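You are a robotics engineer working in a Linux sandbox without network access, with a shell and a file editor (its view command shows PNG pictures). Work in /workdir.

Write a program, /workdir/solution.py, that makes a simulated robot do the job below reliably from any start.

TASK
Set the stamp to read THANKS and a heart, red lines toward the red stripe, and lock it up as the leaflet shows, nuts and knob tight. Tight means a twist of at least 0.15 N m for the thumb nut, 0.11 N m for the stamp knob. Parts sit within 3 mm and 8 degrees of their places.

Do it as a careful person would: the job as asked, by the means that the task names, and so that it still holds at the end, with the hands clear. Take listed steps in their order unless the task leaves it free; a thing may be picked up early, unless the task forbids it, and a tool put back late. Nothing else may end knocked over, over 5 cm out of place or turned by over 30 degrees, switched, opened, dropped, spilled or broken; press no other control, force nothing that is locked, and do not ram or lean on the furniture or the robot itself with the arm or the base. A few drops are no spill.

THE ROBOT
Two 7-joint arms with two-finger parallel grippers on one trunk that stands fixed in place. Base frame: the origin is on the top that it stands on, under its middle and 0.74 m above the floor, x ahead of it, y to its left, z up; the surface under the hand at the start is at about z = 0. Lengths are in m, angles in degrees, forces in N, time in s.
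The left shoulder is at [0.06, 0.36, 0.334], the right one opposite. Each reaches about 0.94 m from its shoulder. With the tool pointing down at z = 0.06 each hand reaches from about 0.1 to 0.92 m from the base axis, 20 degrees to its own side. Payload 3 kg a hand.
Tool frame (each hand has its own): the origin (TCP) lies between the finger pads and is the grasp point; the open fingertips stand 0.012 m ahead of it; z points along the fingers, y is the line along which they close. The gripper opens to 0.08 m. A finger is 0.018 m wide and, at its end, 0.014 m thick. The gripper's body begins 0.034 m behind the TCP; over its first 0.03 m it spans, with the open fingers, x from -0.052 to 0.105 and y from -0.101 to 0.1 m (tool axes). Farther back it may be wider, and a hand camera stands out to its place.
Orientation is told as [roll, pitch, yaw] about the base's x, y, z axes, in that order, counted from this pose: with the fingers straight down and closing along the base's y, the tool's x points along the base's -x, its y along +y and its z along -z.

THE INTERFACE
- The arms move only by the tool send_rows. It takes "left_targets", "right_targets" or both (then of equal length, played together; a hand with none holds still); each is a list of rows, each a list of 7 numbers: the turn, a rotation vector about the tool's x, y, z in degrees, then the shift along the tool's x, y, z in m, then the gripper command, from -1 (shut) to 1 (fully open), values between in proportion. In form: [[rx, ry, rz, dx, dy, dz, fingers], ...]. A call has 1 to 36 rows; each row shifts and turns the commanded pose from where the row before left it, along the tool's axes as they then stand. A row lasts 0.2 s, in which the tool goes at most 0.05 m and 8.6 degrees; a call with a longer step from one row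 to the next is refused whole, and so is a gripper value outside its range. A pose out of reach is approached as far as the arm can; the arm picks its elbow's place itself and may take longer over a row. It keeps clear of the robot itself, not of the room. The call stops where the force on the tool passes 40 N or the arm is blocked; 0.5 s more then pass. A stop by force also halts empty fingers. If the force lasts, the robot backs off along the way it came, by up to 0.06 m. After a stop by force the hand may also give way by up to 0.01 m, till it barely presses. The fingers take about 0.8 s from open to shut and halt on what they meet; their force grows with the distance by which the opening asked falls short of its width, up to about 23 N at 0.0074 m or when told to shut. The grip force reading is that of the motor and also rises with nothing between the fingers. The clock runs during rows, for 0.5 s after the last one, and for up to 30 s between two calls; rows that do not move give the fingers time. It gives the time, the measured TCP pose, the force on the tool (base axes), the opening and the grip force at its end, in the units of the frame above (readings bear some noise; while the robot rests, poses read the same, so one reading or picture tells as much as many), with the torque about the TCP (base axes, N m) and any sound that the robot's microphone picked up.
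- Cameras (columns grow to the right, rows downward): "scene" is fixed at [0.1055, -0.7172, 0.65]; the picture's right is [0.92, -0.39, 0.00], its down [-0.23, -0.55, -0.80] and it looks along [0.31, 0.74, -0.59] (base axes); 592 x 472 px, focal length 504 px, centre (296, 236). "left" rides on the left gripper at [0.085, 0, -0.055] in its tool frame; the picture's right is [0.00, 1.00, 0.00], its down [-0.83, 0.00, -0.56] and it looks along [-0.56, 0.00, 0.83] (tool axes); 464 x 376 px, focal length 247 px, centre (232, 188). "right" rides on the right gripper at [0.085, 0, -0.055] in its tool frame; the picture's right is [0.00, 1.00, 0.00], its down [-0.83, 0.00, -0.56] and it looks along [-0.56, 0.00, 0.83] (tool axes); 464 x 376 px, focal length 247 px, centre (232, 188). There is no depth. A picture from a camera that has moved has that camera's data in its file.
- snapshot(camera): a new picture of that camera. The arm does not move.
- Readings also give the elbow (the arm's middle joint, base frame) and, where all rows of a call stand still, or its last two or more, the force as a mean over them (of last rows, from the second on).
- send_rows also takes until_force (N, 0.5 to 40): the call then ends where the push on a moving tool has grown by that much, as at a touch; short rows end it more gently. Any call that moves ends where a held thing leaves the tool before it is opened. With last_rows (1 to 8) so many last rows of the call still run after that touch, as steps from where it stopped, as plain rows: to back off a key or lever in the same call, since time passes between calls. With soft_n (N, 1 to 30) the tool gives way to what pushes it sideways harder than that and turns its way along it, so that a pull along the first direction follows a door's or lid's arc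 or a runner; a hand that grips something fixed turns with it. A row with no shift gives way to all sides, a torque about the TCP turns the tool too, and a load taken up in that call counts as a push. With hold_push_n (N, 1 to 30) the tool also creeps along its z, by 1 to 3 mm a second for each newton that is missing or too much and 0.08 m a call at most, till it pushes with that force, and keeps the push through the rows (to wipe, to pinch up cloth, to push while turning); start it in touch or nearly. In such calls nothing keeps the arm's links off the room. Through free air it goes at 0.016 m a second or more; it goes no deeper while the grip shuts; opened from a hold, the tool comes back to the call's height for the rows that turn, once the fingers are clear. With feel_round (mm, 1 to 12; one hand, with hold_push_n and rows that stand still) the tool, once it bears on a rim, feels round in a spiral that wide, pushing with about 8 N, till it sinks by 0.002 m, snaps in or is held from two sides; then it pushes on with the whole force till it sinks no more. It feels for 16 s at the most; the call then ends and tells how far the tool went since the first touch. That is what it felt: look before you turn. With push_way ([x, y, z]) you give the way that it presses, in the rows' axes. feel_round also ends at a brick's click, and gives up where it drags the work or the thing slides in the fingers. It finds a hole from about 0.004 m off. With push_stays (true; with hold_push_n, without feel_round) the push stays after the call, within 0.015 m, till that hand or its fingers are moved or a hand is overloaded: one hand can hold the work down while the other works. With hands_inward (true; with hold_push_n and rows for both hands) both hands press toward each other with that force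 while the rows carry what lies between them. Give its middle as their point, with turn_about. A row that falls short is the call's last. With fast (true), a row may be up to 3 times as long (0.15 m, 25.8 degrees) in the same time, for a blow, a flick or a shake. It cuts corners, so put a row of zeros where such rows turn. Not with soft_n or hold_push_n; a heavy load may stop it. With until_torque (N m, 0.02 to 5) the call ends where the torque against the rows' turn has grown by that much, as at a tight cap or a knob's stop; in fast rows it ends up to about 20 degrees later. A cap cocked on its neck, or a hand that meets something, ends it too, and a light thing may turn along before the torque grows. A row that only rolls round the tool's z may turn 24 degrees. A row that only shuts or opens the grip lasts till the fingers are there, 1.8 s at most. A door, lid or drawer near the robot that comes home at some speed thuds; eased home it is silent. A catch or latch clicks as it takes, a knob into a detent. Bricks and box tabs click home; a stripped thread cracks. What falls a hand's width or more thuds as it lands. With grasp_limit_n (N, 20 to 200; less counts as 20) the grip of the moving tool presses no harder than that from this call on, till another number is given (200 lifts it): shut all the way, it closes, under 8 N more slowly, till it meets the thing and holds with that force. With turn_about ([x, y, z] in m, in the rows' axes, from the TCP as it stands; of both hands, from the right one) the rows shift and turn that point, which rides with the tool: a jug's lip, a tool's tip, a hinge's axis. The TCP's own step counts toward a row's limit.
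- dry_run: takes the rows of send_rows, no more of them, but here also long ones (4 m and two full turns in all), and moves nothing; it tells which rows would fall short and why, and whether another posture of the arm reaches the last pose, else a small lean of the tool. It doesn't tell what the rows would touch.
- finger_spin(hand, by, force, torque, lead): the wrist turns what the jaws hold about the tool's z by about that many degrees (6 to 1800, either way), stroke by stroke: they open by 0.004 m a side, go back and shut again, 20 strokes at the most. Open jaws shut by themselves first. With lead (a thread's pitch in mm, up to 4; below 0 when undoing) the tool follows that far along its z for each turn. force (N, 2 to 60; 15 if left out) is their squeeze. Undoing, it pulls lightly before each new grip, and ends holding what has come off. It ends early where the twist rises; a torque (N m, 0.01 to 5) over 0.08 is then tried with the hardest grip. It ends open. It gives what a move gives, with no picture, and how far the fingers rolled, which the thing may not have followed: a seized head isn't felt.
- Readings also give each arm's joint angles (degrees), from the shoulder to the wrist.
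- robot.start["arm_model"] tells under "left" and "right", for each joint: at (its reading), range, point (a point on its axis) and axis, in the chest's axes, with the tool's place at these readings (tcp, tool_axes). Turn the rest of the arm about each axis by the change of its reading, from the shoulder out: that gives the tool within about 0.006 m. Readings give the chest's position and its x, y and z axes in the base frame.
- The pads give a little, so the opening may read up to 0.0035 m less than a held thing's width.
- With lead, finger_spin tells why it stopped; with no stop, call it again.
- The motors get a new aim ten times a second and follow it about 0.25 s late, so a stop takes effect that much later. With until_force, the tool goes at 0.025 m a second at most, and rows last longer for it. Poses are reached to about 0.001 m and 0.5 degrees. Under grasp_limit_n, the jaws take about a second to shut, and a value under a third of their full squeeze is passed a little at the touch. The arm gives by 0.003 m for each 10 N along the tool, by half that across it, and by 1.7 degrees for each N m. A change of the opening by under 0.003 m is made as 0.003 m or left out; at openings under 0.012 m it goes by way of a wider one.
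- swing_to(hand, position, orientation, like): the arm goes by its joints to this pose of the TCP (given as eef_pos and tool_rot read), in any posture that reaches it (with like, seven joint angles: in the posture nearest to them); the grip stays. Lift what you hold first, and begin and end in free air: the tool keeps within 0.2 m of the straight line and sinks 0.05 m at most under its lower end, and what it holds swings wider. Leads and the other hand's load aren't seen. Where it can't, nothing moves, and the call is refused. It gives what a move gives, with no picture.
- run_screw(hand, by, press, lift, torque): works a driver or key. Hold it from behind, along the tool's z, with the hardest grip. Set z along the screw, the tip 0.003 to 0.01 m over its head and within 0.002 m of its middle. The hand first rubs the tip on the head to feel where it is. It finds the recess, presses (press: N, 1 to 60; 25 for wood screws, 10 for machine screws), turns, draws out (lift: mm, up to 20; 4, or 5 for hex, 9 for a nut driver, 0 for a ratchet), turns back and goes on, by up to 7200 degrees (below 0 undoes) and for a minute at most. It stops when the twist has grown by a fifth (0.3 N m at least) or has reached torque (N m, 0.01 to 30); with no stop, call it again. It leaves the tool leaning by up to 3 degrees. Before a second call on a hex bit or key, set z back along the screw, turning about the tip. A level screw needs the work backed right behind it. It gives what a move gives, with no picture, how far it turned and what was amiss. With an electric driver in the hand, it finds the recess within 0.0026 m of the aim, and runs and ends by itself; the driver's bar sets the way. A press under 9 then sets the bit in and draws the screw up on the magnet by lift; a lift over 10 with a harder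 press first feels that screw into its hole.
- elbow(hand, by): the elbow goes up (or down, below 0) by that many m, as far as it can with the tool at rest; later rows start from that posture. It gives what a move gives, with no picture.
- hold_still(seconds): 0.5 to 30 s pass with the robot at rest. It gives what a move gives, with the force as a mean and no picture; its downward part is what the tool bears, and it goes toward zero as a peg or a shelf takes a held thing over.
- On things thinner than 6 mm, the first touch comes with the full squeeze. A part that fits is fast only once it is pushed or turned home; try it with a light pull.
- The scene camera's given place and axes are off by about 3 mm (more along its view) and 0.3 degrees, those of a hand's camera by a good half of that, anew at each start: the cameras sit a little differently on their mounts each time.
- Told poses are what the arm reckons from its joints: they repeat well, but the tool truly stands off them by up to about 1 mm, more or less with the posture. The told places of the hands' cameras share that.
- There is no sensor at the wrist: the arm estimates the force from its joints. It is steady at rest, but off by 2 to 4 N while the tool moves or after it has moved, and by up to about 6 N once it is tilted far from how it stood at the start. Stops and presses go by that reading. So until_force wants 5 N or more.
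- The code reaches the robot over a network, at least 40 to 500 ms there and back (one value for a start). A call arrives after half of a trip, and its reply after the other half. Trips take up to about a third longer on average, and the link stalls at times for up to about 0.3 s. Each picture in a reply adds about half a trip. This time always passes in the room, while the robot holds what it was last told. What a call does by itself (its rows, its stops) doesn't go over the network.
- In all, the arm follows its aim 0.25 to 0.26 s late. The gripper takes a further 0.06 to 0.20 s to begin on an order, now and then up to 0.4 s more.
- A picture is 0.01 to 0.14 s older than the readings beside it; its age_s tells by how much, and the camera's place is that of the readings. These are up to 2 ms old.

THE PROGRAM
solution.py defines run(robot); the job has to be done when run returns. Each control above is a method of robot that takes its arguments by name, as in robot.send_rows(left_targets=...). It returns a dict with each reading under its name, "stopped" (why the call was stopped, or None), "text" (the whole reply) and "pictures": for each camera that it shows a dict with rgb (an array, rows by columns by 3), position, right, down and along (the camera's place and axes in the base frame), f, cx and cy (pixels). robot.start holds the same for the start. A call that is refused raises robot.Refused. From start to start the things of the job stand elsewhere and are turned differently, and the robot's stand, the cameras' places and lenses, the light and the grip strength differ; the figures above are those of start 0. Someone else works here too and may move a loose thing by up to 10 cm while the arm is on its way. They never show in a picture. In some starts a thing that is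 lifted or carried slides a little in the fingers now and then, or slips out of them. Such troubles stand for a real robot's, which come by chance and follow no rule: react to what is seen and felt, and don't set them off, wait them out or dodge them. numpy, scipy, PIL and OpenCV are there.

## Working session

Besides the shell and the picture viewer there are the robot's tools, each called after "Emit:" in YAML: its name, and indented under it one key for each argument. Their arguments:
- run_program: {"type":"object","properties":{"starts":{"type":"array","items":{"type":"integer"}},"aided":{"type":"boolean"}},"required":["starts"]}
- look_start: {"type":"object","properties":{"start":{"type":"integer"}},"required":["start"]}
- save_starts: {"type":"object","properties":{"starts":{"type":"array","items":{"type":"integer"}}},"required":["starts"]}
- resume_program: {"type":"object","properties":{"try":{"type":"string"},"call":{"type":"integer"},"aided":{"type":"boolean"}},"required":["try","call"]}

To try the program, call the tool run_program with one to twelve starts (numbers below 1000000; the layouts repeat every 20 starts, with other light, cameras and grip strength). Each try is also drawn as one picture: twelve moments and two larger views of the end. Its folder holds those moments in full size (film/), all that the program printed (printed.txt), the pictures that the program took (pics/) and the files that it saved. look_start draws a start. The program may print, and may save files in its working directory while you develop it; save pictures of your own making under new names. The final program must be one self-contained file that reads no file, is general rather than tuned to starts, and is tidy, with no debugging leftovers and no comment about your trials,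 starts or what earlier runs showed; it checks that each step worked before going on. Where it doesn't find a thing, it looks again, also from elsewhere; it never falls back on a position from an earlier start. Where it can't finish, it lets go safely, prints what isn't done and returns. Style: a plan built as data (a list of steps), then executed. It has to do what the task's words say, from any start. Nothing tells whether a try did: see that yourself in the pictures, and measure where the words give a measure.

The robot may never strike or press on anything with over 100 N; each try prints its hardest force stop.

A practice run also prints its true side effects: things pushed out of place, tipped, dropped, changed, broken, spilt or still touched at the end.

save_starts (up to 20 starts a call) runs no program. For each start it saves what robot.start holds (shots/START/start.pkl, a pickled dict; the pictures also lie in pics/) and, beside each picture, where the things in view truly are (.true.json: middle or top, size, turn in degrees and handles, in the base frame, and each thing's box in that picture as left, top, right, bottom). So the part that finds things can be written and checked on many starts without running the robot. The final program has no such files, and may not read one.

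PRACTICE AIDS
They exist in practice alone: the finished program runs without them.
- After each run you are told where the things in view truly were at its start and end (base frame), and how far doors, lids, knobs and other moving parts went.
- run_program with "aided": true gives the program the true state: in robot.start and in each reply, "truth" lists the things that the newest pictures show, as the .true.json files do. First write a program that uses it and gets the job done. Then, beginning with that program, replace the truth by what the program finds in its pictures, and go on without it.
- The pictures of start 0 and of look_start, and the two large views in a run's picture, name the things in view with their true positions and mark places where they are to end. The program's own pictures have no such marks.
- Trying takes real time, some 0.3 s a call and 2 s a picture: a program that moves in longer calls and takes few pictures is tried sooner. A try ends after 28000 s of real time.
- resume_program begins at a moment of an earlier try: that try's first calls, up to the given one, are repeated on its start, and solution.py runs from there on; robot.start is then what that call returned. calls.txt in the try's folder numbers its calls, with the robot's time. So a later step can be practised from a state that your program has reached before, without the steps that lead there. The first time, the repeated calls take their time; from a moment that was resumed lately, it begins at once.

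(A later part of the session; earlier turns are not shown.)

```bash
cd /workdir && cat src/i_plan.py src/j_grips.py
```

```text
# ---------------------------------------------------------------- the plan

@dataclass
class Step:
    """A part and its place in the frame's axes."""
    title: str
    shape: Shape
    place: tuple
    entry: float
    glyph: str = None
    thread: float = 0.0
    torque: float = 0.0

    def suits(self, thing):
        return thing.shape is self.shape and (self.glyph is None or thing.glyph == self.glyph)


LEAD = 0.001
# entry: how far above its place the part first meets the stamp; thread: how far it then screws down.
PLAN = [
    *(Step(f"set the {glyph} block", BLOCK, (x / 1000, 0, 0), entry=0.014, glyph=glyph)
      for glyph, x in zip([*"THANKS", HEART], WINDOWS)),
    Step("lay the plate over the studs", PLATE, (0, 0, 0.03), entry=0.015),
    *(Step(f"tighten the {side} thumb nut", NUT, (x / 1000, 0, 0.042), entry=0.003, thread=0.006, torque=0.24)
      for side, x in zip(("left", "right"), STUDS)),
    Step("tighten the knob", KNOB, (0, 0, 0.044), entry=0.003, thread=0.006, torque=0.2)]


# ---------------------------------------------------------------- choosing grips and places

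@dataclass
class Purchase:
    """Where the TCP goes on a part's axis, upright and upside down, its width there, and how much higher will do."""
    height: float
    inverted: float
    width: float
    lift: float


GRIPS = {BLOCK: Purchase(0.029, 0.016, 0.018, 0.008), NUT: Purchase(0.011, 0.002, 0.0236, 0.007),
         KNOB: Purchase(0.034, 0.028, 0.034, 0.004), PLATE: Purchase(0.008, 0.0, 0.036, 0.007)}
BY_STUD = Purchase(0.0215, 0.0, 0.006, 0.003)
OPEN = 0.08
HOVER = 0.05
LEAST_ROOM = 0.001
PITCHES = (-46, 62)
LONGEST_DROP = 0.016
SEATING_LEAN = 16
WAY_DOWN = np.linspace(0, 0.03, 5)[:, None, None] * UP
# The arc, inward and up, on which fingertips carry an upturned plate's raised edge over its low one.
ROLL_OVER = [(0.008, 0.0), (0.018, 0.01), (0.03, 0.015), (0.044, 0.016)]


@dataclass
class Reach:
    """A pose of the tool, with the posture in which an arm comes to it."""
    cost: float
    tool: np.ndarray
    opening: float = OPEN
    arm: Arm = None
    posture: np.ndarray = None
    width: float = 0.0
    skew: float = 0.0
    is_seat: bool = False


def hand_room(tool, opening, solids):
    """Clearance of the hand at a pose and on its way straight down to it."""
    return clearance(solids, apply(tool, hand_points(opening)) + WAY_DOWN, 0.02).min()


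def reached(arm, options, solids, rise, near=None, enough=4):
    """The best of some tool poses that an arm can come down to from above, or None."""
    found = []
    for option in sorted(options, key=lambda option: option.cost):
        if hand_room(option.tool, option.opening, solids) < LEAST_ROOM:
            continue
        tools = [shifted(option.tool, rise * UP), option.tool] if rise else [option.tool]
        posture, strain = arm.posture(tools, solids, near)
        if posture is not None:
            found.append(replace(option, cost=option.cost + strain, arm=arm, posture=posture))
        if len(found) == enough:
            break
    return min(found, key=lambda reach: reach.cost, default=None)


def viewpoints(mount, point, distance, side, solids):
    """Tool poses whose camera sees a point from about the given side."""
    options = []
    for yaw, pitch in itertools.product(range(-180, 180, 30), range(-16, 65, 10)):
        tool = tool_pose((0, 0, 0), yaw, pitch)
        camera = tool @ mount
        sight = unit(camera[:3, 2] - 0.12 * camera[:3, 1])
        tool, off = shifted(tool, point - camera[:3, 3] - distance * sight), angle(-sight, side)
        if off < 28 and hand_room(tool, OPEN, solids) > 0.012:
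            options.append(Reach(off / 25 + abs(pitch) / 60 + abs(yaw) / 360, tool))
    return options


def closing_lines(thing):
    """Level lines along which the fingers can close on a thing: (direction, grip point, purchase, pitches)."""
    purchase, axes, lean = GRIPS[thing.shape], thing.at[:3, :3].T, tilt(thing.at)
    point = apply(thing.at, (purchase.inverted if lean > 135 else purchase.height) * UP)
    pitches = range(-45, 56, 5) if lean > 20 else range(-30, 51, 10)
    if thing.shape is PLATE:
        lines = [axes[1]] if lean < 25 else []
    elif thing.shape is BLOCK:
        lines = [axis for axis in axes[:2] if abs(axis[2]) < 0.5]
    elif 6 < lean < 174:
        lines = [np.cross(axes[2], UP)]
    else:
        lines = rot(2, np.arange(0, 180, 22.5))[:, 0]
    ways = [(line, point, purchase, pitches) for line in lines]
    if thing.shape in (BLOCK, NUT) and abs(lean - 90) < 20:
        end_to_end = replace(purchase, width=2 * thing.shape.middle[2])
        ways.append((axes[2], thing.middle + 0.003 * UP, end_to_end, pitches if thing.shape is NUT else [0]))
    if thing.shape is PLATE and lean < 90:
        stud, pitches = apply(thing.at, BY_STUD.height * UP), pitches if lean > 20 else range(-20, 21, 10)
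        ways += [(line, stud, BY_STUD, pitches) for line in axes[:2] if abs(line[2]) < 0.4]
    return ways


def grips(thing, solids, skews=(0,)):
    """The grips on a thing that leave the hand clear, the most natural first.

    A skew is the angle by which the fingers close askew to the thing.
    """
    found = []
    for (line, point, purchase, pitches), side, skew in itertools.product(closing_lines(thing), (-90, 90), skews):
        yaw, width = wrap(heading(line) + side + skew), purchase.width
        lifts = np.arange(0, purchase.lift + 0.0005, 0.001)
        for pitch, spare in itertools.product(pitches, (0.024, 0.016) if skew else (0.014, 0.006)):
            tool = tool_pose(point, yaw, pitch)
            hand = apply(tool, hand_points(width + spare))
            clear = lifts[clearance(solids, hand + lifts[:, None, None] * UP, 0.01).min(1) > LEAST_ROOM + 0.0003]
            if not len(clear):
                continue
            tool = shifted(tool, clear[0] * UP)
            is_known = found and np.allclose(found[-1].tool, tool)
            if not is_known and hand_room(tool, width + spare, solids) > LEAST_ROOM:
                cost = abs(pitch) / 12 + abs(yaw) / 360 + abs(skew) / 10 + 150 * clear[0] + 60 * max(0, 0.014 - spare)
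                found.append(Reach(cost + 4 * (purchase is BY_STUD), tool, width + spare, width=width, skew=skew))
    return sorted(found, key=lambda grip: grip.cost)


def pinched(thing, tool, width):
    """A thing's pose in the tool's axes once the fingers have centred it and, if they meet flats, squared it."""
    hold, centre = inverse(tool) @ thing.at, thing.shape.middle
    axes = hold[:3, :3].T
    if thing.shape is BLOCK or abs(axes[2, 1]) > 0.8:
        line = axes[np.abs(axes[:, 1]).argmax()]
        hold = pose(turn=turn_onto(line, line * (0, 1, 0))) @ hold
    elif thing.shape is PLATE:
        line = axes[2 if width == BY_STUD.width else 0]
        hold = pose(turn=turn_onto(line, line * (1, 0, 1))) @ hold
    else:
        centre = GRIPS[thing.shape].height * UP
    return shifted(hold, -apply(hold, centre) * (0, 1, 0))


def measured_hold(shape, hold, view, screens, is_lifted):
    """A held part's pose in the tool's axes as a view shows it, and its support.

    One view tells little of depth. So the part is taken to be at the height where it rested till
    it is lifted, and then to stay put or slide straight down, unless something else fits far better.
    """
    closing = view.tool[:3, 1]
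    level = unit(np.cross(UP, closing))
    axes = np.column_stack([level, closing, np.cross(level, closing)])
    sideways, rolling, pivoting = (1.0, 5.0, 2.0) if shape is PLATE else (0.4, 1.0, 0.4)

    def best(offsets, along, down, pivoting, handicap):
        prior = leeway((along, sideways, down), (rolling, pivoting, 0.7), axes)
        guesses = [nudged(view.tool @ hold, np.r_[axes @ (x, 0, z), np.radians(pitch) * closing])
                   for x, z, pitch in offsets]
        at, support = max((fit(shape, at, view, prior, screens, (4, 2.5, 1.2), margin=0) for at in guesses),
                          key=lambda pair: pair[1])
        return support - handicap, support, inverse(view.tool) @ at

    fits = [best(itertools.product((0, -0.003, 0.003), (0, 0.003, 0.006), (0, -10, 10)), 1.0, 1.0, 3.0, 0.25)]
    if is_lifted:
        fits += [best([(0, 0, 0)], 0.15, 0.15, pivoting, 0.0),
                 best([(0, z, 0) for z in (0.001, 0.003, 0.005, 0.008)], 0.1, 1.5, pivoting, 0.03)]
    else:
        fits += [best([(x, 0, 0) for x in (0, -0.002, 0.002)], 2.0, 0.1, pivoting, 0.0)]
    _, support, hold = max(fits, key=lambda entry: entry[0])
    return hold, support


def seats(step, frame, hold, opening):
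    """Tool poses that put a held part in its place; there are none for a plate held by its stud."""
    if opening < GRIPS[step.shape].width:
        return []
    turns = {BLOCK: [0], PLATE: [0, 180]}.get(step.shape, range(0, 360, 30))
    tools = [frame @ pose(step.place, rot(2, turn)) @ inverse(hold) for turn in turns]
    lean = angle(tools[0][:3, 2], -UP)
    opening = min(opening, GRIPS[step.shape].width + 0.007)
    return [Reach(lean / 8, tool, opening, is_seat=True) for tool in tools if lean < SEATING_LEAN]


def free_spots(bench, thing):
    """Some open spots on the board near a thing, with their costs."""
    grid = np.array(list(itertools.product(range(-330, 331, 20), range(-150, 91, 20), [0]))) / 1000
    spots = apply(bench.frame, grid)
    room = np.min([solid.distance(spots + 0.008 * UP) for solid in bench.obstacles(thing)], axis=0)
    far = np.linalg.norm((spots - thing.middle)[:, :2], axis=1)
    costs = 3 * far + 40 * np.maximum(0, 0.08 - room) + 10 * np.maximum(0, np.abs(spots[:, 1]) - 0.28)
    chosen = []
    for index in np.argsort(costs):
        if all(np.linalg.norm(spots[index] - other) > 0.07 for other, _ in chosen) and len(chosen) < 8:
            chosen.append((spots[index], costs[index]))
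    return chosen


def free_places(bench, thing, lean, spots):
    """Poses in which a thing would rest on the board, clear of all else, with their costs."""
    places, board, obstacles = [], bench.fixed([BOARD]), bench.obstacles(thing)
    for (spot, cost), bearing in itertools.product(spots, range(0, 360, 30)):
        at = thing.shape.resting(spot, lean, bearing)
        outline = apply(at, thing.shape.skin[::3])
        if clearance(obstacles, outline, 0.03, table=False).min() > 0.02 and floor(board, outline).min() > 0:
            places.append((at, cost))
    return places


def set_downs(shape, lean, places, hold, opening):
    """Tool poses that set a held part down in one of some poses with the given tilt."""
    axis, pointer = DOWNWARD @ hold[:3, 2], 2 if lean else 0
    if abs(axis[1]) > 0.7:
        pitches = [0] if lean == 90 else []
    else:
        pitches = {wrap(side * lean - np.degrees(np.arctan2(axis[0], axis[2]))) for side in (-1, 1)}
    options = []
    for pitch in pitches:
        tool = tool_pose((0, 0, 0), 0, pitch)
        if not lean:
            tool = pose(turn=turn_onto((tool @ hold)[:3, 2], UP)) @ tool
        held = tool @ hold
        foot = np.r_[apply(held, shape.middle)[:2], apply(held, shape.skin)[:, 2].min()]
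        drop = max(0.0, foot[2] + 0.0005 - apply(tool, hand_points(opening))[:, 2].min())
        if not PITCHES[0] < pitch < PITCHES[1] or drop > (LONGEST_DROP if lean else 0.001):
            continue
        for at, cost in places:
            spot = np.r_[apply(at, shape.middle)[:2], BOARD_TOP + 0.001 + drop]
            turn = rot(2, heading(at[:3, pointer]) - heading(held[:3, pointer]))
            there = pose(spot, turn) @ shifted(tool, -foot)
            options.append(Reach(cost + abs(pitch) / 12 + 300 * drop, there, opening))
    return options


def transfers(arms, thing, destination, others, skews=(0,)):
    """The grips from which an arm can bring a thing to a destination; the cost is that of both ends."""
    solids = others + thing.solids
    for grip in grips(thing, solids, skews):
        targets = destination(pinched(thing, grip.tool, grip.width), grip.opening)
        for arm in arms if targets else []:
            take = reached(arm, [grip], solids, HOVER, arm.joints)
            give = take and reached(arm, targets, others, HOVER, take.posture, enough=3)
            if give:
                yield replace(take, cost=take.cost + give.cost)


def destinations(arms, bench, thing, step):
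    """Where a thing may go, the best first; each is a function from its hold to tool poses.

    A thing that can't go to its place is stood up on an open spot; if that can't be done at once,
    it is laid down where a hand can get at it better.
    """
    shape, spots, others = thing.shape, free_spots(bench, thing), bench.solids(thing)

    def can_be_raised(at, lean):
        spot = [(np.r_[apply(at, shape.middle)[:2], BOARD_TOP], 0)]
        ways = (partial(set_downs, shape, less, free_places(bench, thing, less, spot))
                for less in shape.tilts if less < lean)
        return any(any(transfers(arms, Thing(shape, at), way, others)) for way in ways)

    @cache
    def places(lean, is_choosy):
        if not is_choosy:
            return free_places(bench, thing, lean, spots)
        good = ((place for place in free_places(bench, thing, lean, [spot]) if can_be_raised(place[0], lean))
                for spot in spots)
        return list(itertools.islice((place for here in good for place in itertools.islice(here, 3)), 12))

    def to_board(lean, is_choosy, hold, opening):
        return set_downs(shape, lean, places(lean, is_choosy), hold, opening)

    def to_place(hold, opening):
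        is_known = step.suits(thing) and (thing.sharpness or not step.glyph)
        return seats(step, bench.frame, hold, opening) if is_known else []

    leans = sorted({min(lean, 90) for lean in shape.tilts if lean})
    return [to_place, partial(to_board, 0, False)] + [
        partial(to_board, lean, is_choosy) for is_choosy in (True, False) for lean in leans]


def ways_out(arms, bench, thing):
    """Level shifts that would bring a hemmed-in thing to where a hand gets at it, the best first."""
    others, obstacles, found = bench.solids(thing), bench.obstacles(thing) + bench.plinths, []
    for length, bearing in itertools.product((0.03, 0.06), range(0, 360, 30)):
        shift = length * rot(2, bearing)[:, 0]
        path = apply(thing.at, thing.shape.skin) + np.linspace(0, 1, 9)[:, None, None] * shift
        room = clearance(obstacles, path, table=False).min(1)
        meets_board = clearance(bench.fixed([BOARD]), path[-1] + 0.003 * UP).min() < 0
        if room.min() > min(room[0], 0.005) - 0.0005 and not meets_board:
            moved = Thing(thing.shape, shifted(thing.at, shift))
            options = grips(moved, others + moved.solids)
            costs = [reach.cost for arm in arms if (reach := reached(arm, options, others, HOVER, enough=1))]
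            if costs:
                found.append((min(costs) + 30 * length - 100 * min(room[-1], 0.03), shift))
    return [shift for _, shift in sorted(found, key=lambda entry: entry[0])]


def pushes(thing, shift, others):
    """Tool poses with the shut fingertips low behind a thing, from which they stay clear through a shift."""
    backs = np.arange(0.01, 0.07, 0.002)[:, None] * -unit(shift)
    heights, options = apply(thing.at, thing.shape.skin)[:, 2], []
    levels = np.linspace(heights.min() + 0.003, heights.max() - 0.005, 3)
    for yaw, pitch, level in itertools.product(range(0, 360, 45), range(-30, 51, 10), levels):
        tool = tool_pose(thing.middle, heading(shift) + yaw, pitch)
        tips = outermost(apply(tool, hand_points(0)), -UP)
        tool = shifted(tool, np.r_[thing.middle[:2], level] - tips)
        behind = (shifted(tool, back) for back in backs)
        start = next((start for start in behind if hand_room(start, 0, thing.solids) > 0.0025), None)
        if start is not None and all(hand_room(shifted(start, part * shift), 0, others) > LEAST_ROOM
                                     for part in np.linspace(0, 1, 5)):
            options.append(Reach(abs(pitch) / 12 + yaw % 90 / 45 + 150 * level, start, 0.0))
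    return options


def roll_overs(thing, others):
    """Tool poses with the open fingertips by an upturned plate's raised edge, and the shifts that tip it back."""
    outward = unit(thing.at[:3, 2] * (1, 1, 0))
    edge = outermost(apply(thing.at, PLATE.skin), outward)
    path, options = [up * UP - inward * outward for inward, up in ROLL_OVER], []
    for side, pitch, under in itertools.product((1, -1), range(0, 51, 5), (0.003, 0.006, 0.01)):
        tool = tool_pose(edge + 0.003 * outward - under * UP, heading(side * outward), side * pitch)
        tool = tool @ pose((-side * 0.009, 0, -FINGER_TIP))
        if all(hand_room(shifted(tool, shift), OPEN, others) > LEAST_ROOM for shift in path):
            options.append(Reach(abs(pitch - 40) / 5 - 200 * under, tool))
    return options, path
```

```bash
cd /workdir && cat src/k_job.py
```

```text
# ---------------------------------------------------------------- doing the job

FAR, CLOSE, LAST_LOOK = 0.26, 0.16, 0.026
FIRST_LOOKS = [(0.33, 0.0), (0.3, 0.15), (0.3, -0.15), (0.3, 0.3), (0.3, -0.3), (0.38, 0.07), (0.38, -0.07)]
# Where the camera is aimed, in the frame's axes: over the board, and then all round it.
SURVEY = [(0, -0.13), (-0.19, -0.13), (-0.38, -0.13), (-0.38, 0.05), (-0.19, 0.05),
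          (0, 0.05), (0.19, 0.05), (0.38, 0.05), (0.38, -0.13), (0.19, -0.13)]
WIDER_SURVEY = list(itertools.product((-0.57, -0.45, -0.28, -0.1, 0.1, 0.28, 0.45, 0.57), (-0.22, -0.04, 0.13)))
ATTEMPTS = 24


class Job:
    """Carries out the plan with one arm at a time, while the other is parked."""

    def __init__(self, robot):
        readings = dict(robot.start)
        self.arms = [Arm(robot, name, readings) for name in ("left", "right")]
        self.arms[0].other, self.arms[1].other = self.arms[::-1]
        self.bench = Bench([arm.chain.plinth for arm in self.arms])
        self.arm = self.held = self.hold = self.grip = self.last_place = None
        self.destinations = []

    # -- moving and looking

    def park(self):
        if self.arm:
            self.arm.travel(PARKED, self.bench.solids())
            self.arm = None

    def go(self, reach, rise=0.0):
        if self.arm is not reach.arm:
            self.park()
            self.arm = reach.arm
        self.arm.travel(reach.posture, self.bench.solids(self.held), shifted(reach.tool, rise * UP))

    def best_reach(self, options_of, rise=0.0):
        """The best of the poses open to either arm; the one at work is preferred."""
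        found = [reached(arm, options_of(arm), self.bench.solids(), rise, arm.joints) for arm in self.arms]
        return min(filter(None, found), key=lambda reach: reach.cost + 1.5 * (reach.arm is not self.arm), default=None)

    def look(self):
        view = self.look_at_hold() if self.held else self.arm.look()
        self.bench.notice(view)
        return view

    def look_at_hold(self, is_lifted=True):
        view = self.arm.look()
        self.check_width()
        hold, support = measured_hold(self.held.shape, self.hold, view, self.bench.screens(self.held), is_lifted)
        if support < 0.4:
            raise Setback(f"the {self.held.shape.name} is not to be made out in the fingers")
        self.carry(hold)
        return view

    def look_at(self, point, distance, side=UP):
        """Takes a view of a point, or gives None if neither camera gets there."""
        for _ in range(2):
            reach = self.best_reach(lambda arm: viewpoints(arm.mount, point, distance, side, self.bench.solids()))
            if reach is None:
                return None
            try:
                self.go(reach)
                return self.look()
            except Setback as setback:
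                print(f"looking round: {setback}")

    def survey(self):
        for self.arm in self.arms:
            self.arm.grip(OPEN)
            self.arm.rise(max(0.0, 0.33 - self.arm.tool[2, 3]))
            self.park()
        for x, y in FIRST_LOOKS:
            if self.bench.frame is None:
                self.look_at(np.array([x, y, 0.0]), 0.3)
        if self.bench.frame is None:
            raise NotFound("the frame is not to be found")
        for x, y in SURVEY:
            self.look_at(apply(self.bench.frame, (x, y, 0)), FAR)

    # -- finding parts

    def unread_blocks(self):
        return [thing for thing in self.bench.things if thing.shape is BLOCK and thing.is_loose and not thing.sharpness]

    def searches(self, step, offsets):
        """Ways to look for a step's part, from where it was last seen outward: (point, distance, side)."""
        places, tried = [apply(self.bench.frame, (x, y, 0)) for x, y in offsets], []
        if self.last_place is not None:
            yield self.last_place, FAR, UP
            places.sort(key=lambda place: np.linalg.norm(place - self.last_place))
        for place in places:
            while step.glyph and (blocks := [block for block in self.unread_blocks() if block not in tried]):
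                tried.append(blocks[0])
                yield blocks[0].middle, CLOSE, unit(blocks[0].at[:3, 2] + 1.05 * UP)
            yield place, FAR, UP

    def seen_closely(self, thing):
        """Looks at a thing from close by; it is forgotten if it doesn't show."""
        self.last_place = thing.middle
        view = self.look_at(thing.middle, CLOSE) or self.look_at(thing.middle, FAR)
        if thing in self.bench.things and thing.last_view is not view:
            self.bench.things.remove(thing)
        return thing in self.bench.things

    def find(self, step):
        """The thing that a step calls for; failing that, a block whose label can't be seen."""
        home = apply(self.bench.frame, step.place)
        for offsets in (SURVEY, WIDER_SURVEY):
            for way in itertools.chain(self.searches(step, offsets), [None]):
                for _ in range(4):
                    things = [thing for thing in self.bench.things if thing.is_loose and step.suits(thing)]
                    thing = min(things, key=lambda thing: np.linalg.norm(thing.middle - home), default=None)
                    if thing and self.seen_closely(thing) and step.suits(thing):
                        return thing
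                if way:
                    self.look_at(*way)
            for thing in self.unread_blocks() if step.glyph else []:
                if self.seen_closely(thing) and (step.suits(thing) or thing in self.unread_blocks()):
                    return thing
            self.bench.is_upset = True
        raise NotFound(f"no {step.shape.name} for it is to be found")

    # -- taking

    def choose_grip(self, thing, step):
        """The arm and grip with which a thing gets nearest to its place, or None."""
        self.destinations = destinations(self.arms, self.bench, thing, step)
        for skews, destination in itertools.product([(0,), (-15, 15), (-30, 30)], self.destinations):
            ways = transfers(self.arms, thing, destination, self.bench.solids(thing), skews)
            best = min(itertools.islice(ways, 10), default=None,
                       key=lambda way: way.cost + 0.5 * (way.arm is not self.arm) + way.arm.random.uniform(0, 0.3))
            if best:
                return best
        return None

    def push(self, options, path):
        """Pushes with the fingertips, from one of some poses by some shifts; tells if a hand got there."""
        reach = self.best_reach(lambda arm: options, HOVER)
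        if reach:
            reach.arm.grip(reach.opening)
            self.go(reach, HOVER)
            self.arm.move(reach.tool, step=0.003, rests=1, until_force=8)
            for shift in path:
                if self.arm.line(shifted(reach.tool, shift), step=0.002, rests=1, until_force=8):
                    break
            self.arm.line(shifted(self.arm.aim, -0.003 * unit(path[0])))
            self.withdraw()
        return reach is not None

    def take(self, thing, step):
        planned, before, others = self.choose_grip(thing, step), replace(thing), self.bench.solids(thing)
        if thing.shape is PLATE and tilt(thing.at) > 90 and self.push(*roll_overs(thing, others)):
            raise Setback("the plate had to be rolled over")
        if planned is None:
            if any(self.push(pushes(thing, way, others), [way]) for way in ways_out(self.arms, self.bench, thing)):
                raise Setback(f"the {thing.shape.name} had to be pushed into the open")
            raise Setback(f"no hand gets at the {thing.shape.name}")
        self.go(planned, HOVER)
        self.look()
        if (thing not in self.bench.things or np.linalg.norm(thing.middle - before.middle) > 0.006
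                or thing.shape is not before.shape or angle(thing.at[:3, 2], before.at[:3, 2]) > 20):
            raise Setback(f"the {thing.shape.name} is no longer where it was")
        arm, options = self.arm, [grip for grip in grips(thing, self.bench.solids(), [planned.skew])
                                  if grip.width == planned.width and gap(grip.tool, planned.tool)[1] < 9]
        if not options:
            raise arm.dead_end(arm.joints, f"the chosen grip on the {thing.shape.name} is not clear")
        self.grip = min(options, key=lambda grip: gap(grip.tool, planned.tool)[1] + grip.cost / 10)
        arm.opening = self.grip.opening
        arm.move(shifted(self.grip.tool, HOVER * UP), rests=3)
        arm.move(shifted(self.grip.tool, 0.035 * UP), step=0.008)
        if stopped := arm.line(self.grip.tool, step=0.003, rests=1, until_force=8):
            if gap(arm.tool, self.grip.tool)[0] > 0.003:
                raise arm.dead_end(arm.joints, f"the fingers do not get down to the {thing.shape.name}: {stopped}")
            arm.rise(0.001)
        arm.grip(0.0)
        if not self.grips_right():
            arm.grip(self.grip.opening)
            raise arm.dead_end(arm.joints, f"the fingers missed the {thing.shape.name}")
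        self.held, thing.is_loose, self.bench.is_upset = thing, False, False
        self.carry(pinched(thing, arm.tool, self.grip.width))
        self.look_at_hold(is_lifted=False)
        arm.move(shifted(arm.aim, HOVER * UP), step=0.006)

    def grips_right(self):
        return -0.0045 < self.arm.width - self.grip.width < 0.0025

    def check_width(self):
        if not self.grips_right():
            raise Setback(f"the {self.held.shape.name} has slipped")

    def carry(self, hold):
        self.hold, self.held.at = hold, self.arm.tool @ hold
        self.arm.load = apply(hold, self.held.shape.skin)

    # -- putting

    def let_go(self, opening):
        thing = self.held
        thing.at, thing.doubt, thing.is_loose = self.arm.tool @ self.hold, 0.003, True
        self.held, self.arm.load, self.last_place = None, np.zeros((0, 3)), thing.middle
        self.arm.grip(opening)

    def withdraw(self):
        """Lifts the hand clear of everything and, if it is empty, opens it."""
        lowest = apply(self.arm.tool, np.vstack([hand_points(self.arm.width), self.arm.load]))[:, 2].min()
        tops = floor(self.bench.low_solids(t for t in self.bench.things if t is not self.held),
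                     self.arm.tool[None, :3, 3], 0.01)
        self.arm.move(shifted(self.arm.aim, max(0.0, max(0.07, tops[0] + 0.025) - lowest) * UP), step=0.008)
        if not self.held:
            self.arm.grip(OPEN)

    def deliver(self, step, may_seat):
        """Takes the held thing to its place or, failing that, to an open spot; tells if it is in place."""
        self.look()
        solids = self.bench.solids(self.held)
        for destination in self.destinations[0 if may_seat else 1:]:
            reach = reached(self.arm, destination(self.hold, self.grip.opening), solids, HOVER, self.arm.joints)
            if reach:
                self.seat(step, reach) if reach.is_seat else self.set_down(reach)
                return reach.is_seat
        self.put_back()
        return False

    def set_down(self, reach):
        arm, target = self.arm, reach.tool @ self.hold
        self.go(reach, HOVER)
        self.look()
        tool, outline = target @ inverse(self.hold), apply(target, self.held.shape.skin)
        if (hand_room(tool, reach.opening, self.bench.solids(self.held)) < 0
                or clearance(self.bench.obstacles(self.held), outline, table=False).min() < 0.005):
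            raise Setback("the open spot is no longer clear")
        arm.move(shifted(tool, HOVER * UP))
        arm.move(shifted(tool, 0.008 * UP), step=0.006, until_force=10)
        if arm.line(shifted(tool, -0.001 * UP), step=0.001, rests=1, until_force=5):
            arm.rise(0.0006)
        self.let_go(reach.opening)
        self.withdraw()

    def put_back(self):
        """Sets the held thing down where it was taken from."""
        arm = self.arm
        reach = reached(arm, [replace(self.grip, opening=arm.width)], self.bench.solids(self.held), HOVER, arm.joints)
        if reach:
            self.go(reach, HOVER)
        arm.line(shifted(arm.aim, (self.grip.tool[2, 3] - arm.aim[2, 3]) * UP), step=0.002, until_force=6)
        self.let_go(self.grip.opening)
        self.withdraw()

    def seat(self, step, reach):
        """Lowers the held part into its window or onto its studs, and lets go of it there."""
        arm, bench, tool = self.arm, self.bench, reach.tool
        place = inverse(bench.frame) @ tool @ self.hold
        self.go(reach, HOVER)
        for height in (HOVER, LAST_LOOK):
            arm.move(shifted(tool, height * UP), step=0.008, rests=1)
            view = self.look()
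            bench.refit_frame(view, step.place)
            if step.shape is KNOB:
                bench.frame = shifted(bench.frame, bench.stud_offset(view))
            tool = bench.frame @ place @ inverse(self.hold)
            if (angle(tool[:3, 2], -UP) > SEATING_LEAN + 5
                    or hand_room(tool, reach.opening, bench.solids(self.held)) < 0):
                raise Setback(f"the {step.shape.name} has slid too far in the fingers")
            if height == HOVER:
                arm.move(shifted(tool, height * UP))
        arm.move(shifted(tool, (step.entry + 0.004) * UP), step=0.004, rests=1)
        arm.line(shifted(tool, -0.001 * UP), step=0.001, rests=1, until_force=6)
        is_high = arm.tool[2, 3] > tool[2, 3] + step.entry / 3
        if is_high or step.thread:
            down = (-UP @ arm.aim[:3, :3]).tolist()
            arm.line(arm.aim, rests=2, hold_push_n=6, feel_round=4 if is_high else 2, push_way=down)
        self.check_width()
        if arm.tool[2, 3] > tool[2, 3] + max(0.002, step.entry / 3):
            raise Setback(f"the {step.shape.name} does not go home")
        self.let_go(reach.opening)

    def screw_down(self, step):
        """Turns a part that rests on its stud till it is tight."""
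        purchase = GRIPS[step.shape]
        centre = apply(self.bench.frame, step.place) + max(0.014, purchase.height) * UP
        if np.linalg.norm(self.arm.tool[:3, 3] - centre) > 0.015:
            options = [Reach(0, tool_pose(centre, yaw), purchase.width + 0.012) for yaw in range(0, 360, 30)]
            reach = self.best_reach(lambda arm: options, HOVER)
            if reach is None:
                raise Setback(f"no hand gets at the {step.shape.name}")
            self.go(reach, HOVER)
            self.arm.grip(reach.opening)
        arm, advance, stopped = self.arm, 0.0, None
        for _ in range(6):
            arm.centre_on(tool_pose(centre - min(advance, step.thread) * UP, heading(-arm.aim[:3, 0])))
            reply = arm.call("finger_spin", hand=arm.name, by=1800, lead=1000 * LEAD, torque=step.torque)
            arm.aim, arm.opening, stopped = arm.tool, arm.width, reply["stopped"]
            advance += LEAD * reply.get("fingers rolled", 0) / 360
            if stopped:
                break
        if "torque" not in (stopped or ""):
            raise Setback(f"the {step.shape.name} does not tighten: {stopped}")

    # -- checking

    def shows_in_place(self, step, view, depths):
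        """Whether a view shows a step's part in its place, screwed down by one of the depths."""
        home = self.bench.frame @ pose(step.place)
        near = [thing for thing in self.bench.things if thing.is_loose and thing.shape is step.shape
                and np.linalg.norm(thing.middle - apply(home, step.shape.middle)) < 0.012]
        screens = self.bench.screens(near[0] if near else None)
        for at in (shifted(home, -depth * UP) for depth in depths):
            seen, support = fit(step.shape, at, view, leeway(0.7, (1, 1, 2)), screens, (5, 3, 2, 1.2))
            is_there = support > 0.45 and apart(step.shape, seen, at) < 0.0025 and looks_like(step.shape, seen, view)
            if is_there and step.glyph:
                reading = read_label(view, seen, screens)
                is_there = reading is not None and reading[0] == step.glyph and reading[1][0, 0] > 0.5
            if is_there:
                self.bench.things = [thing for thing in self.bench.things if thing not in near]
                self.bench.things.append(Thing(step.shape, at, 0.001, step.glyph, sharpness=1.0))
                return True
        return False

    def is_in_place(self, step, depths):
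        """Looks at a step's place from where the hand is and, in doubt, from two other sides."""
        if self.shows_in_place(step, self.arm.look(), depths):
            return True
        middle = apply(self.bench.frame, step.place + step.shape.middle)
        for side in ((0.5, -0.3, 1), (-0.5, -0.3, 1)):
            view = self.look_at(middle, CLOSE, unit(self.bench.frame[:3, :3] @ side))
            if view and self.shows_in_place(step, view, depths):
                return True
        return False

    def may_be_in_place(self, step):
        """Whether the part was last known at its place, so that it may have stayed there."""
        return (self.last_place is not None and not self.held
                and np.linalg.norm((self.last_place - apply(self.bench.frame, step.place))[:2]) < 0.012)

    def secure(self, step):
        """Tightens a part that is in place, checks it by eye, and counts it as fixed."""
        if step.thread:
            self.screw_down(step)
        self.withdraw()
        if not self.is_in_place(step, [step.thread]):
            raise Setback(f"the {step.shape.name} does not sit as it should")
        self.bench.things[-1].is_loose = False

    # -- whole steps

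    def recover(self):
        """Gets the hand into free air after a setback, and notes a lost part."""
        if self.held and self.arm.width < self.grip.width / 2:
            self.last_place = self.arm.tool[:3, 3] * (1, 1, 0)
            self.bench.things.remove(self.held)
            self.held, self.arm.load = None, np.zeros((0, 3))
        self.bench.is_upset = not self.held
        if self.arm:
            with suppress(Setback):
                self.withdraw()

    def do(self, step):
        self.last_place, failures = None, 0
        for arm in self.arms:
            arm.dead_ends.clear()
        for _ in range(ATTEMPTS):
            try:
                if self.may_be_in_place(step) and self.is_in_place(step, np.linspace(0, step.thread, 3)):
                    return self.secure(step)
                if not self.held:
                    self.take(self.find(step), step)
                    failures = 0
                if failures > 2:
                    self.put_back()
                elif self.deliver(step, may_seat=failures < 2):
                    return self.secure(step)
            except Setback as setback:
                print(f"{step.title}: {setback}")
                failures += 1
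                self.recover()
        raise Setback("it failed too often")

    def finish(self):
        """Leaves the hands empty and clear."""
        for _ in range(3):
            try:
                if self.held:
                    self.put_back()
                return self.park()
            except Setback as setback:
                print(f"clearing the hands: {setback}")
                self.recover()


def run(robot):
    job, undone = Job(robot), list(PLAN)
    try:
        job.survey()
        while undone:
            job.do(undone[0])
            print(f"done: {undone.pop(0).title}")
    except (Setback, NotFound, robot.Refused) as reason:
        print(f"stopped: {reason}")
        print("not done: " + "; ".join(step.title for step in undone))
    finally:
        job.finish()
```

```bash
cd /workdir && cp -r src /tmp/src_046 && cat src/e_shapes.py && cat dev/t_prop.py dev/t_roll.py dev/ed.py && grep -n "def outermost" -A6 src/*.py
```

```text
# ---------------------------------------------------------------- shapes and their edges

ANY, BRIGHT, DARK, RED, BRASS, BLUE = range(6)
POINT, TANGENT, INWARD, FACE_A, FACE_B = (slice(i, i + 3) for i in range(0, 15, 3))
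CUE = 15


def edge_rows(points, tangent, inward, face_a, face_b, cue):
    """Samples of an edge. The cue names what the side called inward has more of."""
    columns = np.broadcast_arrays(points, tangent, inward, face_a, face_b)
    return np.hstack(columns + (np.full((len(points), 1), cue),))


def segment(start, end, inward, face_a, face_b, cue=ANY, step=2.0):
    """Samples between two points given in mm."""
    start, end = np.array(start, float), np.array(end, float)
    count = max(2, round(np.linalg.norm(end - start) / step))
    points = start + np.outer((np.arange(count) + 0.5) / count, end - start)
    return edge_rows(points / 1000, unit(end - start), inward, face_a, face_b, cue)


def rectangle(low, high, z, cue=ANY, side=0, up=1, step=2.0):
    """The rim of a level face; side is 1 on a body, -1 round a hole and 0 round a print."""
    corners = [(low[0], low[1], z), (high[0], low[1], z), (high[0], high[1], z), (low[0], high[1], z)]
    rows = []
    for start, end in zip(corners, corners[1:] + corners[:1]):
        inward = np.cross(UP, unit(np.subtract(end, start)))
        rows.append(segment(start, end, inward, up * UP, -inward if side > 0 else up * UP, cue, step))
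    return np.vstack(rows)


def cube_edges(half, bottom, top, with_top=True):
    rows = [rectangle((-half, -half), (half, half), bottom, side=1, up=-1)]
    if with_top:
        rows.append(rectangle((-half, -half), (half, half), top, side=1))
    for x, y in itertools.product((-1, 1), repeat=2):
        rows.append(segment((x * half, y * half, bottom), (x * half, y * half, top),
                            (-x, -y, 0), (x, 0, 0), (0, y, 0)))
    return np.vstack(rows)


def circle(radius, z, cue=ANY, up=1, x=0.0, is_rim=False, step=2.0):
    a = np.linspace(0, 2 * np.pi, max(12, round(2 * np.pi * radius / step)), endpoint=False)
    out = np.stack([np.cos(a), np.sin(a), 0 * a], 1)
    return edge_rows((radius * out + (x, 0, z)) / 1000, np.cross(UP, out), -out, up * UP,
                     out if is_rim else up * UP, cue)


def silhouette(solid, eye, cue):
    """The outline of a turned body as an eye sees it, both in the part's axes."""
    profile = np.vstack([(0, solid.profile[0, 1]), solid.profile, (0, solid.profile[-1, 1])])
    eye = eye - solid.at[:3, 3]
    far, bearing = np.hypot(eye[0], eye[1]), np.arctan2(eye[1], eye[0])
    along = np.diff(profile, axis=0)
    normals = unit(along[:, ::-1] * (1, -1))

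    def facing(i, a):
        return normals[i, 0] * (far * np.cos(a) - profile[i, 0]) + normals[i, 1] * (eye[2] - profile[i, 1])

    def lifted(pairs, a):
        r, z, a = np.broadcast_arrays(pairs[..., 0], pairs[..., 1], a + bearing)
        return np.stack([r * np.cos(a), r * np.sin(a), z], -1)

    rows = [np.zeros((0, 16))]
    for i in range(1, len(along)):
        if normals[i - 1, 0] * normals[i, 1] > normals[i - 1, 1] * normals[i, 0]:
            a = np.linspace(-np.pi, np.pi, max(12, round(profile[i, 0] * 3200)), endpoint=False)
            a = a[facing(i - 1, a) * facing(i, a) < 0]
            rows.append(edge_rows(lifted(profile[i], a), lifted(np.array([1, 0]), a + np.pi / 2),
                                  -lifted(normals[i - 1] + normals[i], a), 0 * UP, 0 * UP, cue))
        count = round(np.linalg.norm(along[i]) / 0.0018)
        if count and facing(i, 0) * facing(i, np.pi) < 0:
            a = np.arccos(-facing(i, np.pi / 2) / (normals[i, 0] * far))
            pairs = profile[i] + np.outer((np.arange(count) + 0.5) / count, along[i])
            rows += [edge_rows(lifted(pairs, b), lifted(unit(along[i]), b), -lifted(normals[i], b),
                               0 * UP, 0 * UP, cue) for b in (a, -a)]
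    rows = np.vstack(rows)
    rows[:, POINT] += solid.at[:3, 3]
    return rows


@dataclass(eq=False)
class Shape:
    """A part's bodies and edges, the origin amid its underside, and the tilts it can rest at."""
    name: str
    solids: list
    edges: np.ndarray = field(default_factory=lambda: np.zeros((0, 16)))
    round_cue: int = ANY
    is_clear: bool = False
    tilts: tuple = (0,)
    enough: float = 0.66

    def outline(self, eye):
        """The samples of edges that face an eye, which is given in the part's axes."""
        sight = unit(eye - self.edges[:, POINT])
        a, b = ((self.edges[:, face] * sight).sum(1) for face in (FACE_A, FACE_B))
        rows = [self.edges[a * b < 0 if self.is_clear else np.maximum(a, b) > 0.1]]
        rows += [silhouette(solid, eye, self.round_cue) for solid in self.solids if solid.profile is not None]
        return np.vstack(rows)

    def placed(self, at):
        return [solid.moved(at) for solid in self.solids]

    def resting(self, spot, lean, bearing):
        """The pose in which the part rests, tilted toward a bearing, with its middle over a spot."""
        turn = rot(2, bearing + 90) @ rot(0, lean)
        return pose(spot - ((self.skin - self.middle) @ turn[2]).min() * UP, turn) @ pose(-self.middle)

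    @cached_property
    def middle(self):
        return (self.skin.min(0) + self.skin.max(0)) / 2

    @cached_property
    def skin(self):
        """Points all over the part."""
        points = []
        for solid in self.solids:
            if solid.profile is None:
                local = lattice(-solid.half, solid.half, 0.006)
            else:
                local = np.vstack([rot(2, np.arange(0, 360, 30)) @ (r, 0, z) for r, z in solid.profile])
            points.append(apply(solid.at, local))
        return np.vstack(points)


WINDOWS = np.arange(-3, 4) * 21.0
STUDS = (-88.0, 88.0)
BLOCK = Shape(
    "block", [box((-9, -9, 14), (9, 9, 30)), box((-7, -7, 0), (7, 7, 14))],
    np.vstack([cube_edges(8.72, 14, 29.8), cube_edges(6.88, 2, 14, with_top=False),
               rectangle((-8.2, -8.2), (8.2, 8.2), 30, BRIGHT),
               rectangle((-6.4, -6.4), (6.4, 6.4), 0.5, RED, side=1, up=-1)]), tilts=(0, 90, 180), enough=0.5)
BORE = Shape("bore", [], np.vstack([circle(3, 13, DARK), circle(3, 0, DARK, up=-1)]))
COLLAR = Shape("collar", [], circle(7, 0, up=-1))
NUT = Shape(
    "nut", [turned([(7, 0), (7, 3), (11.8, 5), (11.8, 12.3), (11.2, 13)])],
    np.vstack([BORE.edges, circle(11.4, 12.8), circle(11.6, 4.9, up=-1)]), BRASS, tilts=(0, 48, 90, 180))
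KNOB = Shape(
    "knob", [turned([(10.7, 0), (10.7, 3), (7.7, 9.6), (7.4, 14.3), (16.4, 26), (16.5, 36.5), (12.6, 41), (8.5, 44)])],
    circle(3, 0, DARK, up=-1), tilts=(0, 76, 180))
PLATE = Shape(
    "plate", [box((-102, -18, 0), (102, 18, 6)), turned([(5, 6), (5, 8), (3, 8.1), (3, 16.3), (2.3, 17)])],
    np.vstack([rectangle((-102, -18), (102, 18), z, BLUE, side=1, up=up, step=4.0) for z, up in ((0, -1), (6, 1))]),
    BRASS, is_clear=True)
ON_ITS_STUD = 147
KNOB_STUD = Shape("stud", PLATE.solids[1:], round_cue=BRASS)
FRAME = Shape(
    "frame", [box((-102, -20, 0), (102, 20, 14))]
    + [turned([(8, 14), (8, 30), (3, 30.1), (3, 44.2), (2.3, 44.9)], x) for x in STUDS],
    np.vstack([rectangle((-102, -20), (102, 20), 14, side=1, step=5.0),
               rectangle((-60, -18.4), (60, -14.6), 14, RED, step=5.0)]
              + [rectangle((x - 7.25, -7.25), (x + 7.25, 7.25), 14, DARK, step=5.0) for x in WINDOWS]))


def pads_shape(opening):
    """The edges of the fingers' dark pads, in the tool's axes."""
    edges, x, rear, tip, back = [], 8.8, -7.9, 9.8, -5.6
    for side in (-1, 1):
        inner, outer = side * (500 * opening + 2.5), side * (500 * opening + 9.4)
        edges += [segment((x, inner, tip), (x, outer - side, tip), -UP, (1, 0, 0), (1, 0, 0), DARK, 1),
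                  segment((rear, inner, back), (rear, outer - 2 * side, back), (1, 0, 0), -UP, -UP, DARK, 1),
                  segment((x, outer, tip - 1), (x, outer, back + 2), (0, -side, 0), (1, 0, 0), (1, 0, 0), DARK, 1)]
    return Shape("pads", [], np.vstack(edges))
# RUN,FROM,TO,NAME: what a fresh notice() makes of a fallen part in each picture, plain and upset
from data import *
import sys,time
def bench_at(st,ps,n0):
    job=Job(Fake(st)); b=job.bench; b.frame=frame_pose(st,ps); K={}
    for P in ps:
        if P['n']<=n0:
            for t in P['seen']: K[t['name']+(str(np.round(t['centre'],2)) if 'nut' in t['name'] and t['centre'][2]>.04 else '')]=t
    fixed=[]
    for step in PLAN:
        at=shifted(b.frame@pose(step.place),-step.thread*UP)
        if any(step.shape.name in t['name'] and 'frame' not in t['name'] and np.linalg.norm(apply(at,step.shape.middle)-t['centre'])<.004 for t in K.values()): fixed.append(Thing(step.shape,at,.001,step.glyph,1.0,False))
    return b,fixed
if __name__=='__main__':
  for a in sys.argv[1:]:
    run,n0,n1,name=a.split(',')
    st,ps=pictures('/workdir/runs/'+run); ps=calibrated(ps); b,fixed=bench_at(st,ps,int(n0)); k=0
    print(run,'fixed',len(fixed))
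    for P in ps:
        if not int(n0)<=P['n']<=int(n1): continue
        for t in P['seen']:
            if name in t['name'] and inview(P['view'],t['centre'],10) and k<9 and not any(np.linalg.norm(f.middle-t['centre'])<.004 for f in fixed):
                k+=1; out=[]
                for up in (False,True):
                    b.things=list(fixed); b.is_upset=up; t0=time.process_time(); b.notice(P['view'])
                    new=b.things[len(fixed):]
                    near=[f"{x.shape.name} e{((x.middle-t['centre'])*1000).round().astype(int)} t{tilt(x.at):.0f} s{Trace(P['view'],x.shape,x.at,b.screens(x)).support():.2f}" for x in new if np.linalg.norm(x.middle-t['centre'])<.03]
                    false=[f"{x.shape.name}{x.middle.round(2)}t{tilt(x.at):.0f} s{Trace(P['view'],x.shape,x.at,b.screens(x)).support():.2f} sh{Trace(P['view'],x.shape,x.at,b.screens(x)).share:.2f}" for x in new if min(np.linalg.norm(x.middle-u['centre']) for Q in ps if abs(Q['n']-P['n'])<60 for u in Q['seen'])>.02]
                    out.append(f"{near} {'FALSE'+str(false) if false else ''} {time.process_time()-t0:.1f}s")
                print(' ',P['n'],f"t{t['tilt']} d{np.linalg.norm(P['view'].eye-t['centre']):.2f}",*out,sep=' | ')
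from t_pflip import *
for s in map(int,sys.argv[1:]):
    st,ps=pictures(f'/workdir/runs/045_start{s}'); b,fixed=bench_at(st,ps,CASES[s]); job=Job(Fake(st)); job.bench=b
    t=[t for P in ps if P['n']>CASES[s] for t in P['seen'] if 'plate' in t['name']][0]
    th=Thing(PLATE,true_plate(t,b)); b.things=fixed+[th]
    o,path=roll_overs(th,b.solids(th)); print(s,b.frame[:2,3],th.middle)
    r=job.best_reach(lambda a:o,HOVER); print('  ',len(o),r and (r.arm.name,round(angle(r.tool[:3,2],-UP)),r.tool[:3,3]))
def sub(f,a,b,n=1):
    f='/workdir/src/'+f+'.py'; s=open(f).read(); assert s.count(a)==n,(f,a,s.count(a)); open(f,'w').write(s.replace(a,b))
def between(f,a,b,new):
    f='/workdir/src/'+f+'.py'; s=open(f).read(); i=s.index(a); j=s.index(b,i); open(f,'w').write(s[:i]+new+s[j:])
src/b_geometry.py:81:def outermost(points, direction):
src/b_geometry.py-82-    """The middle of those points that lie farthest in a direction."""
src/b_geometry.py-83-    along = points @ direction
src/b_geometry.py-84-    return points[along > along.max() - 0.001].mean(0)
src/b_geometry.py-85-
src/b_geometry.py-86-
src/b_geometry.py-87-def lattice(low, high, step):
```

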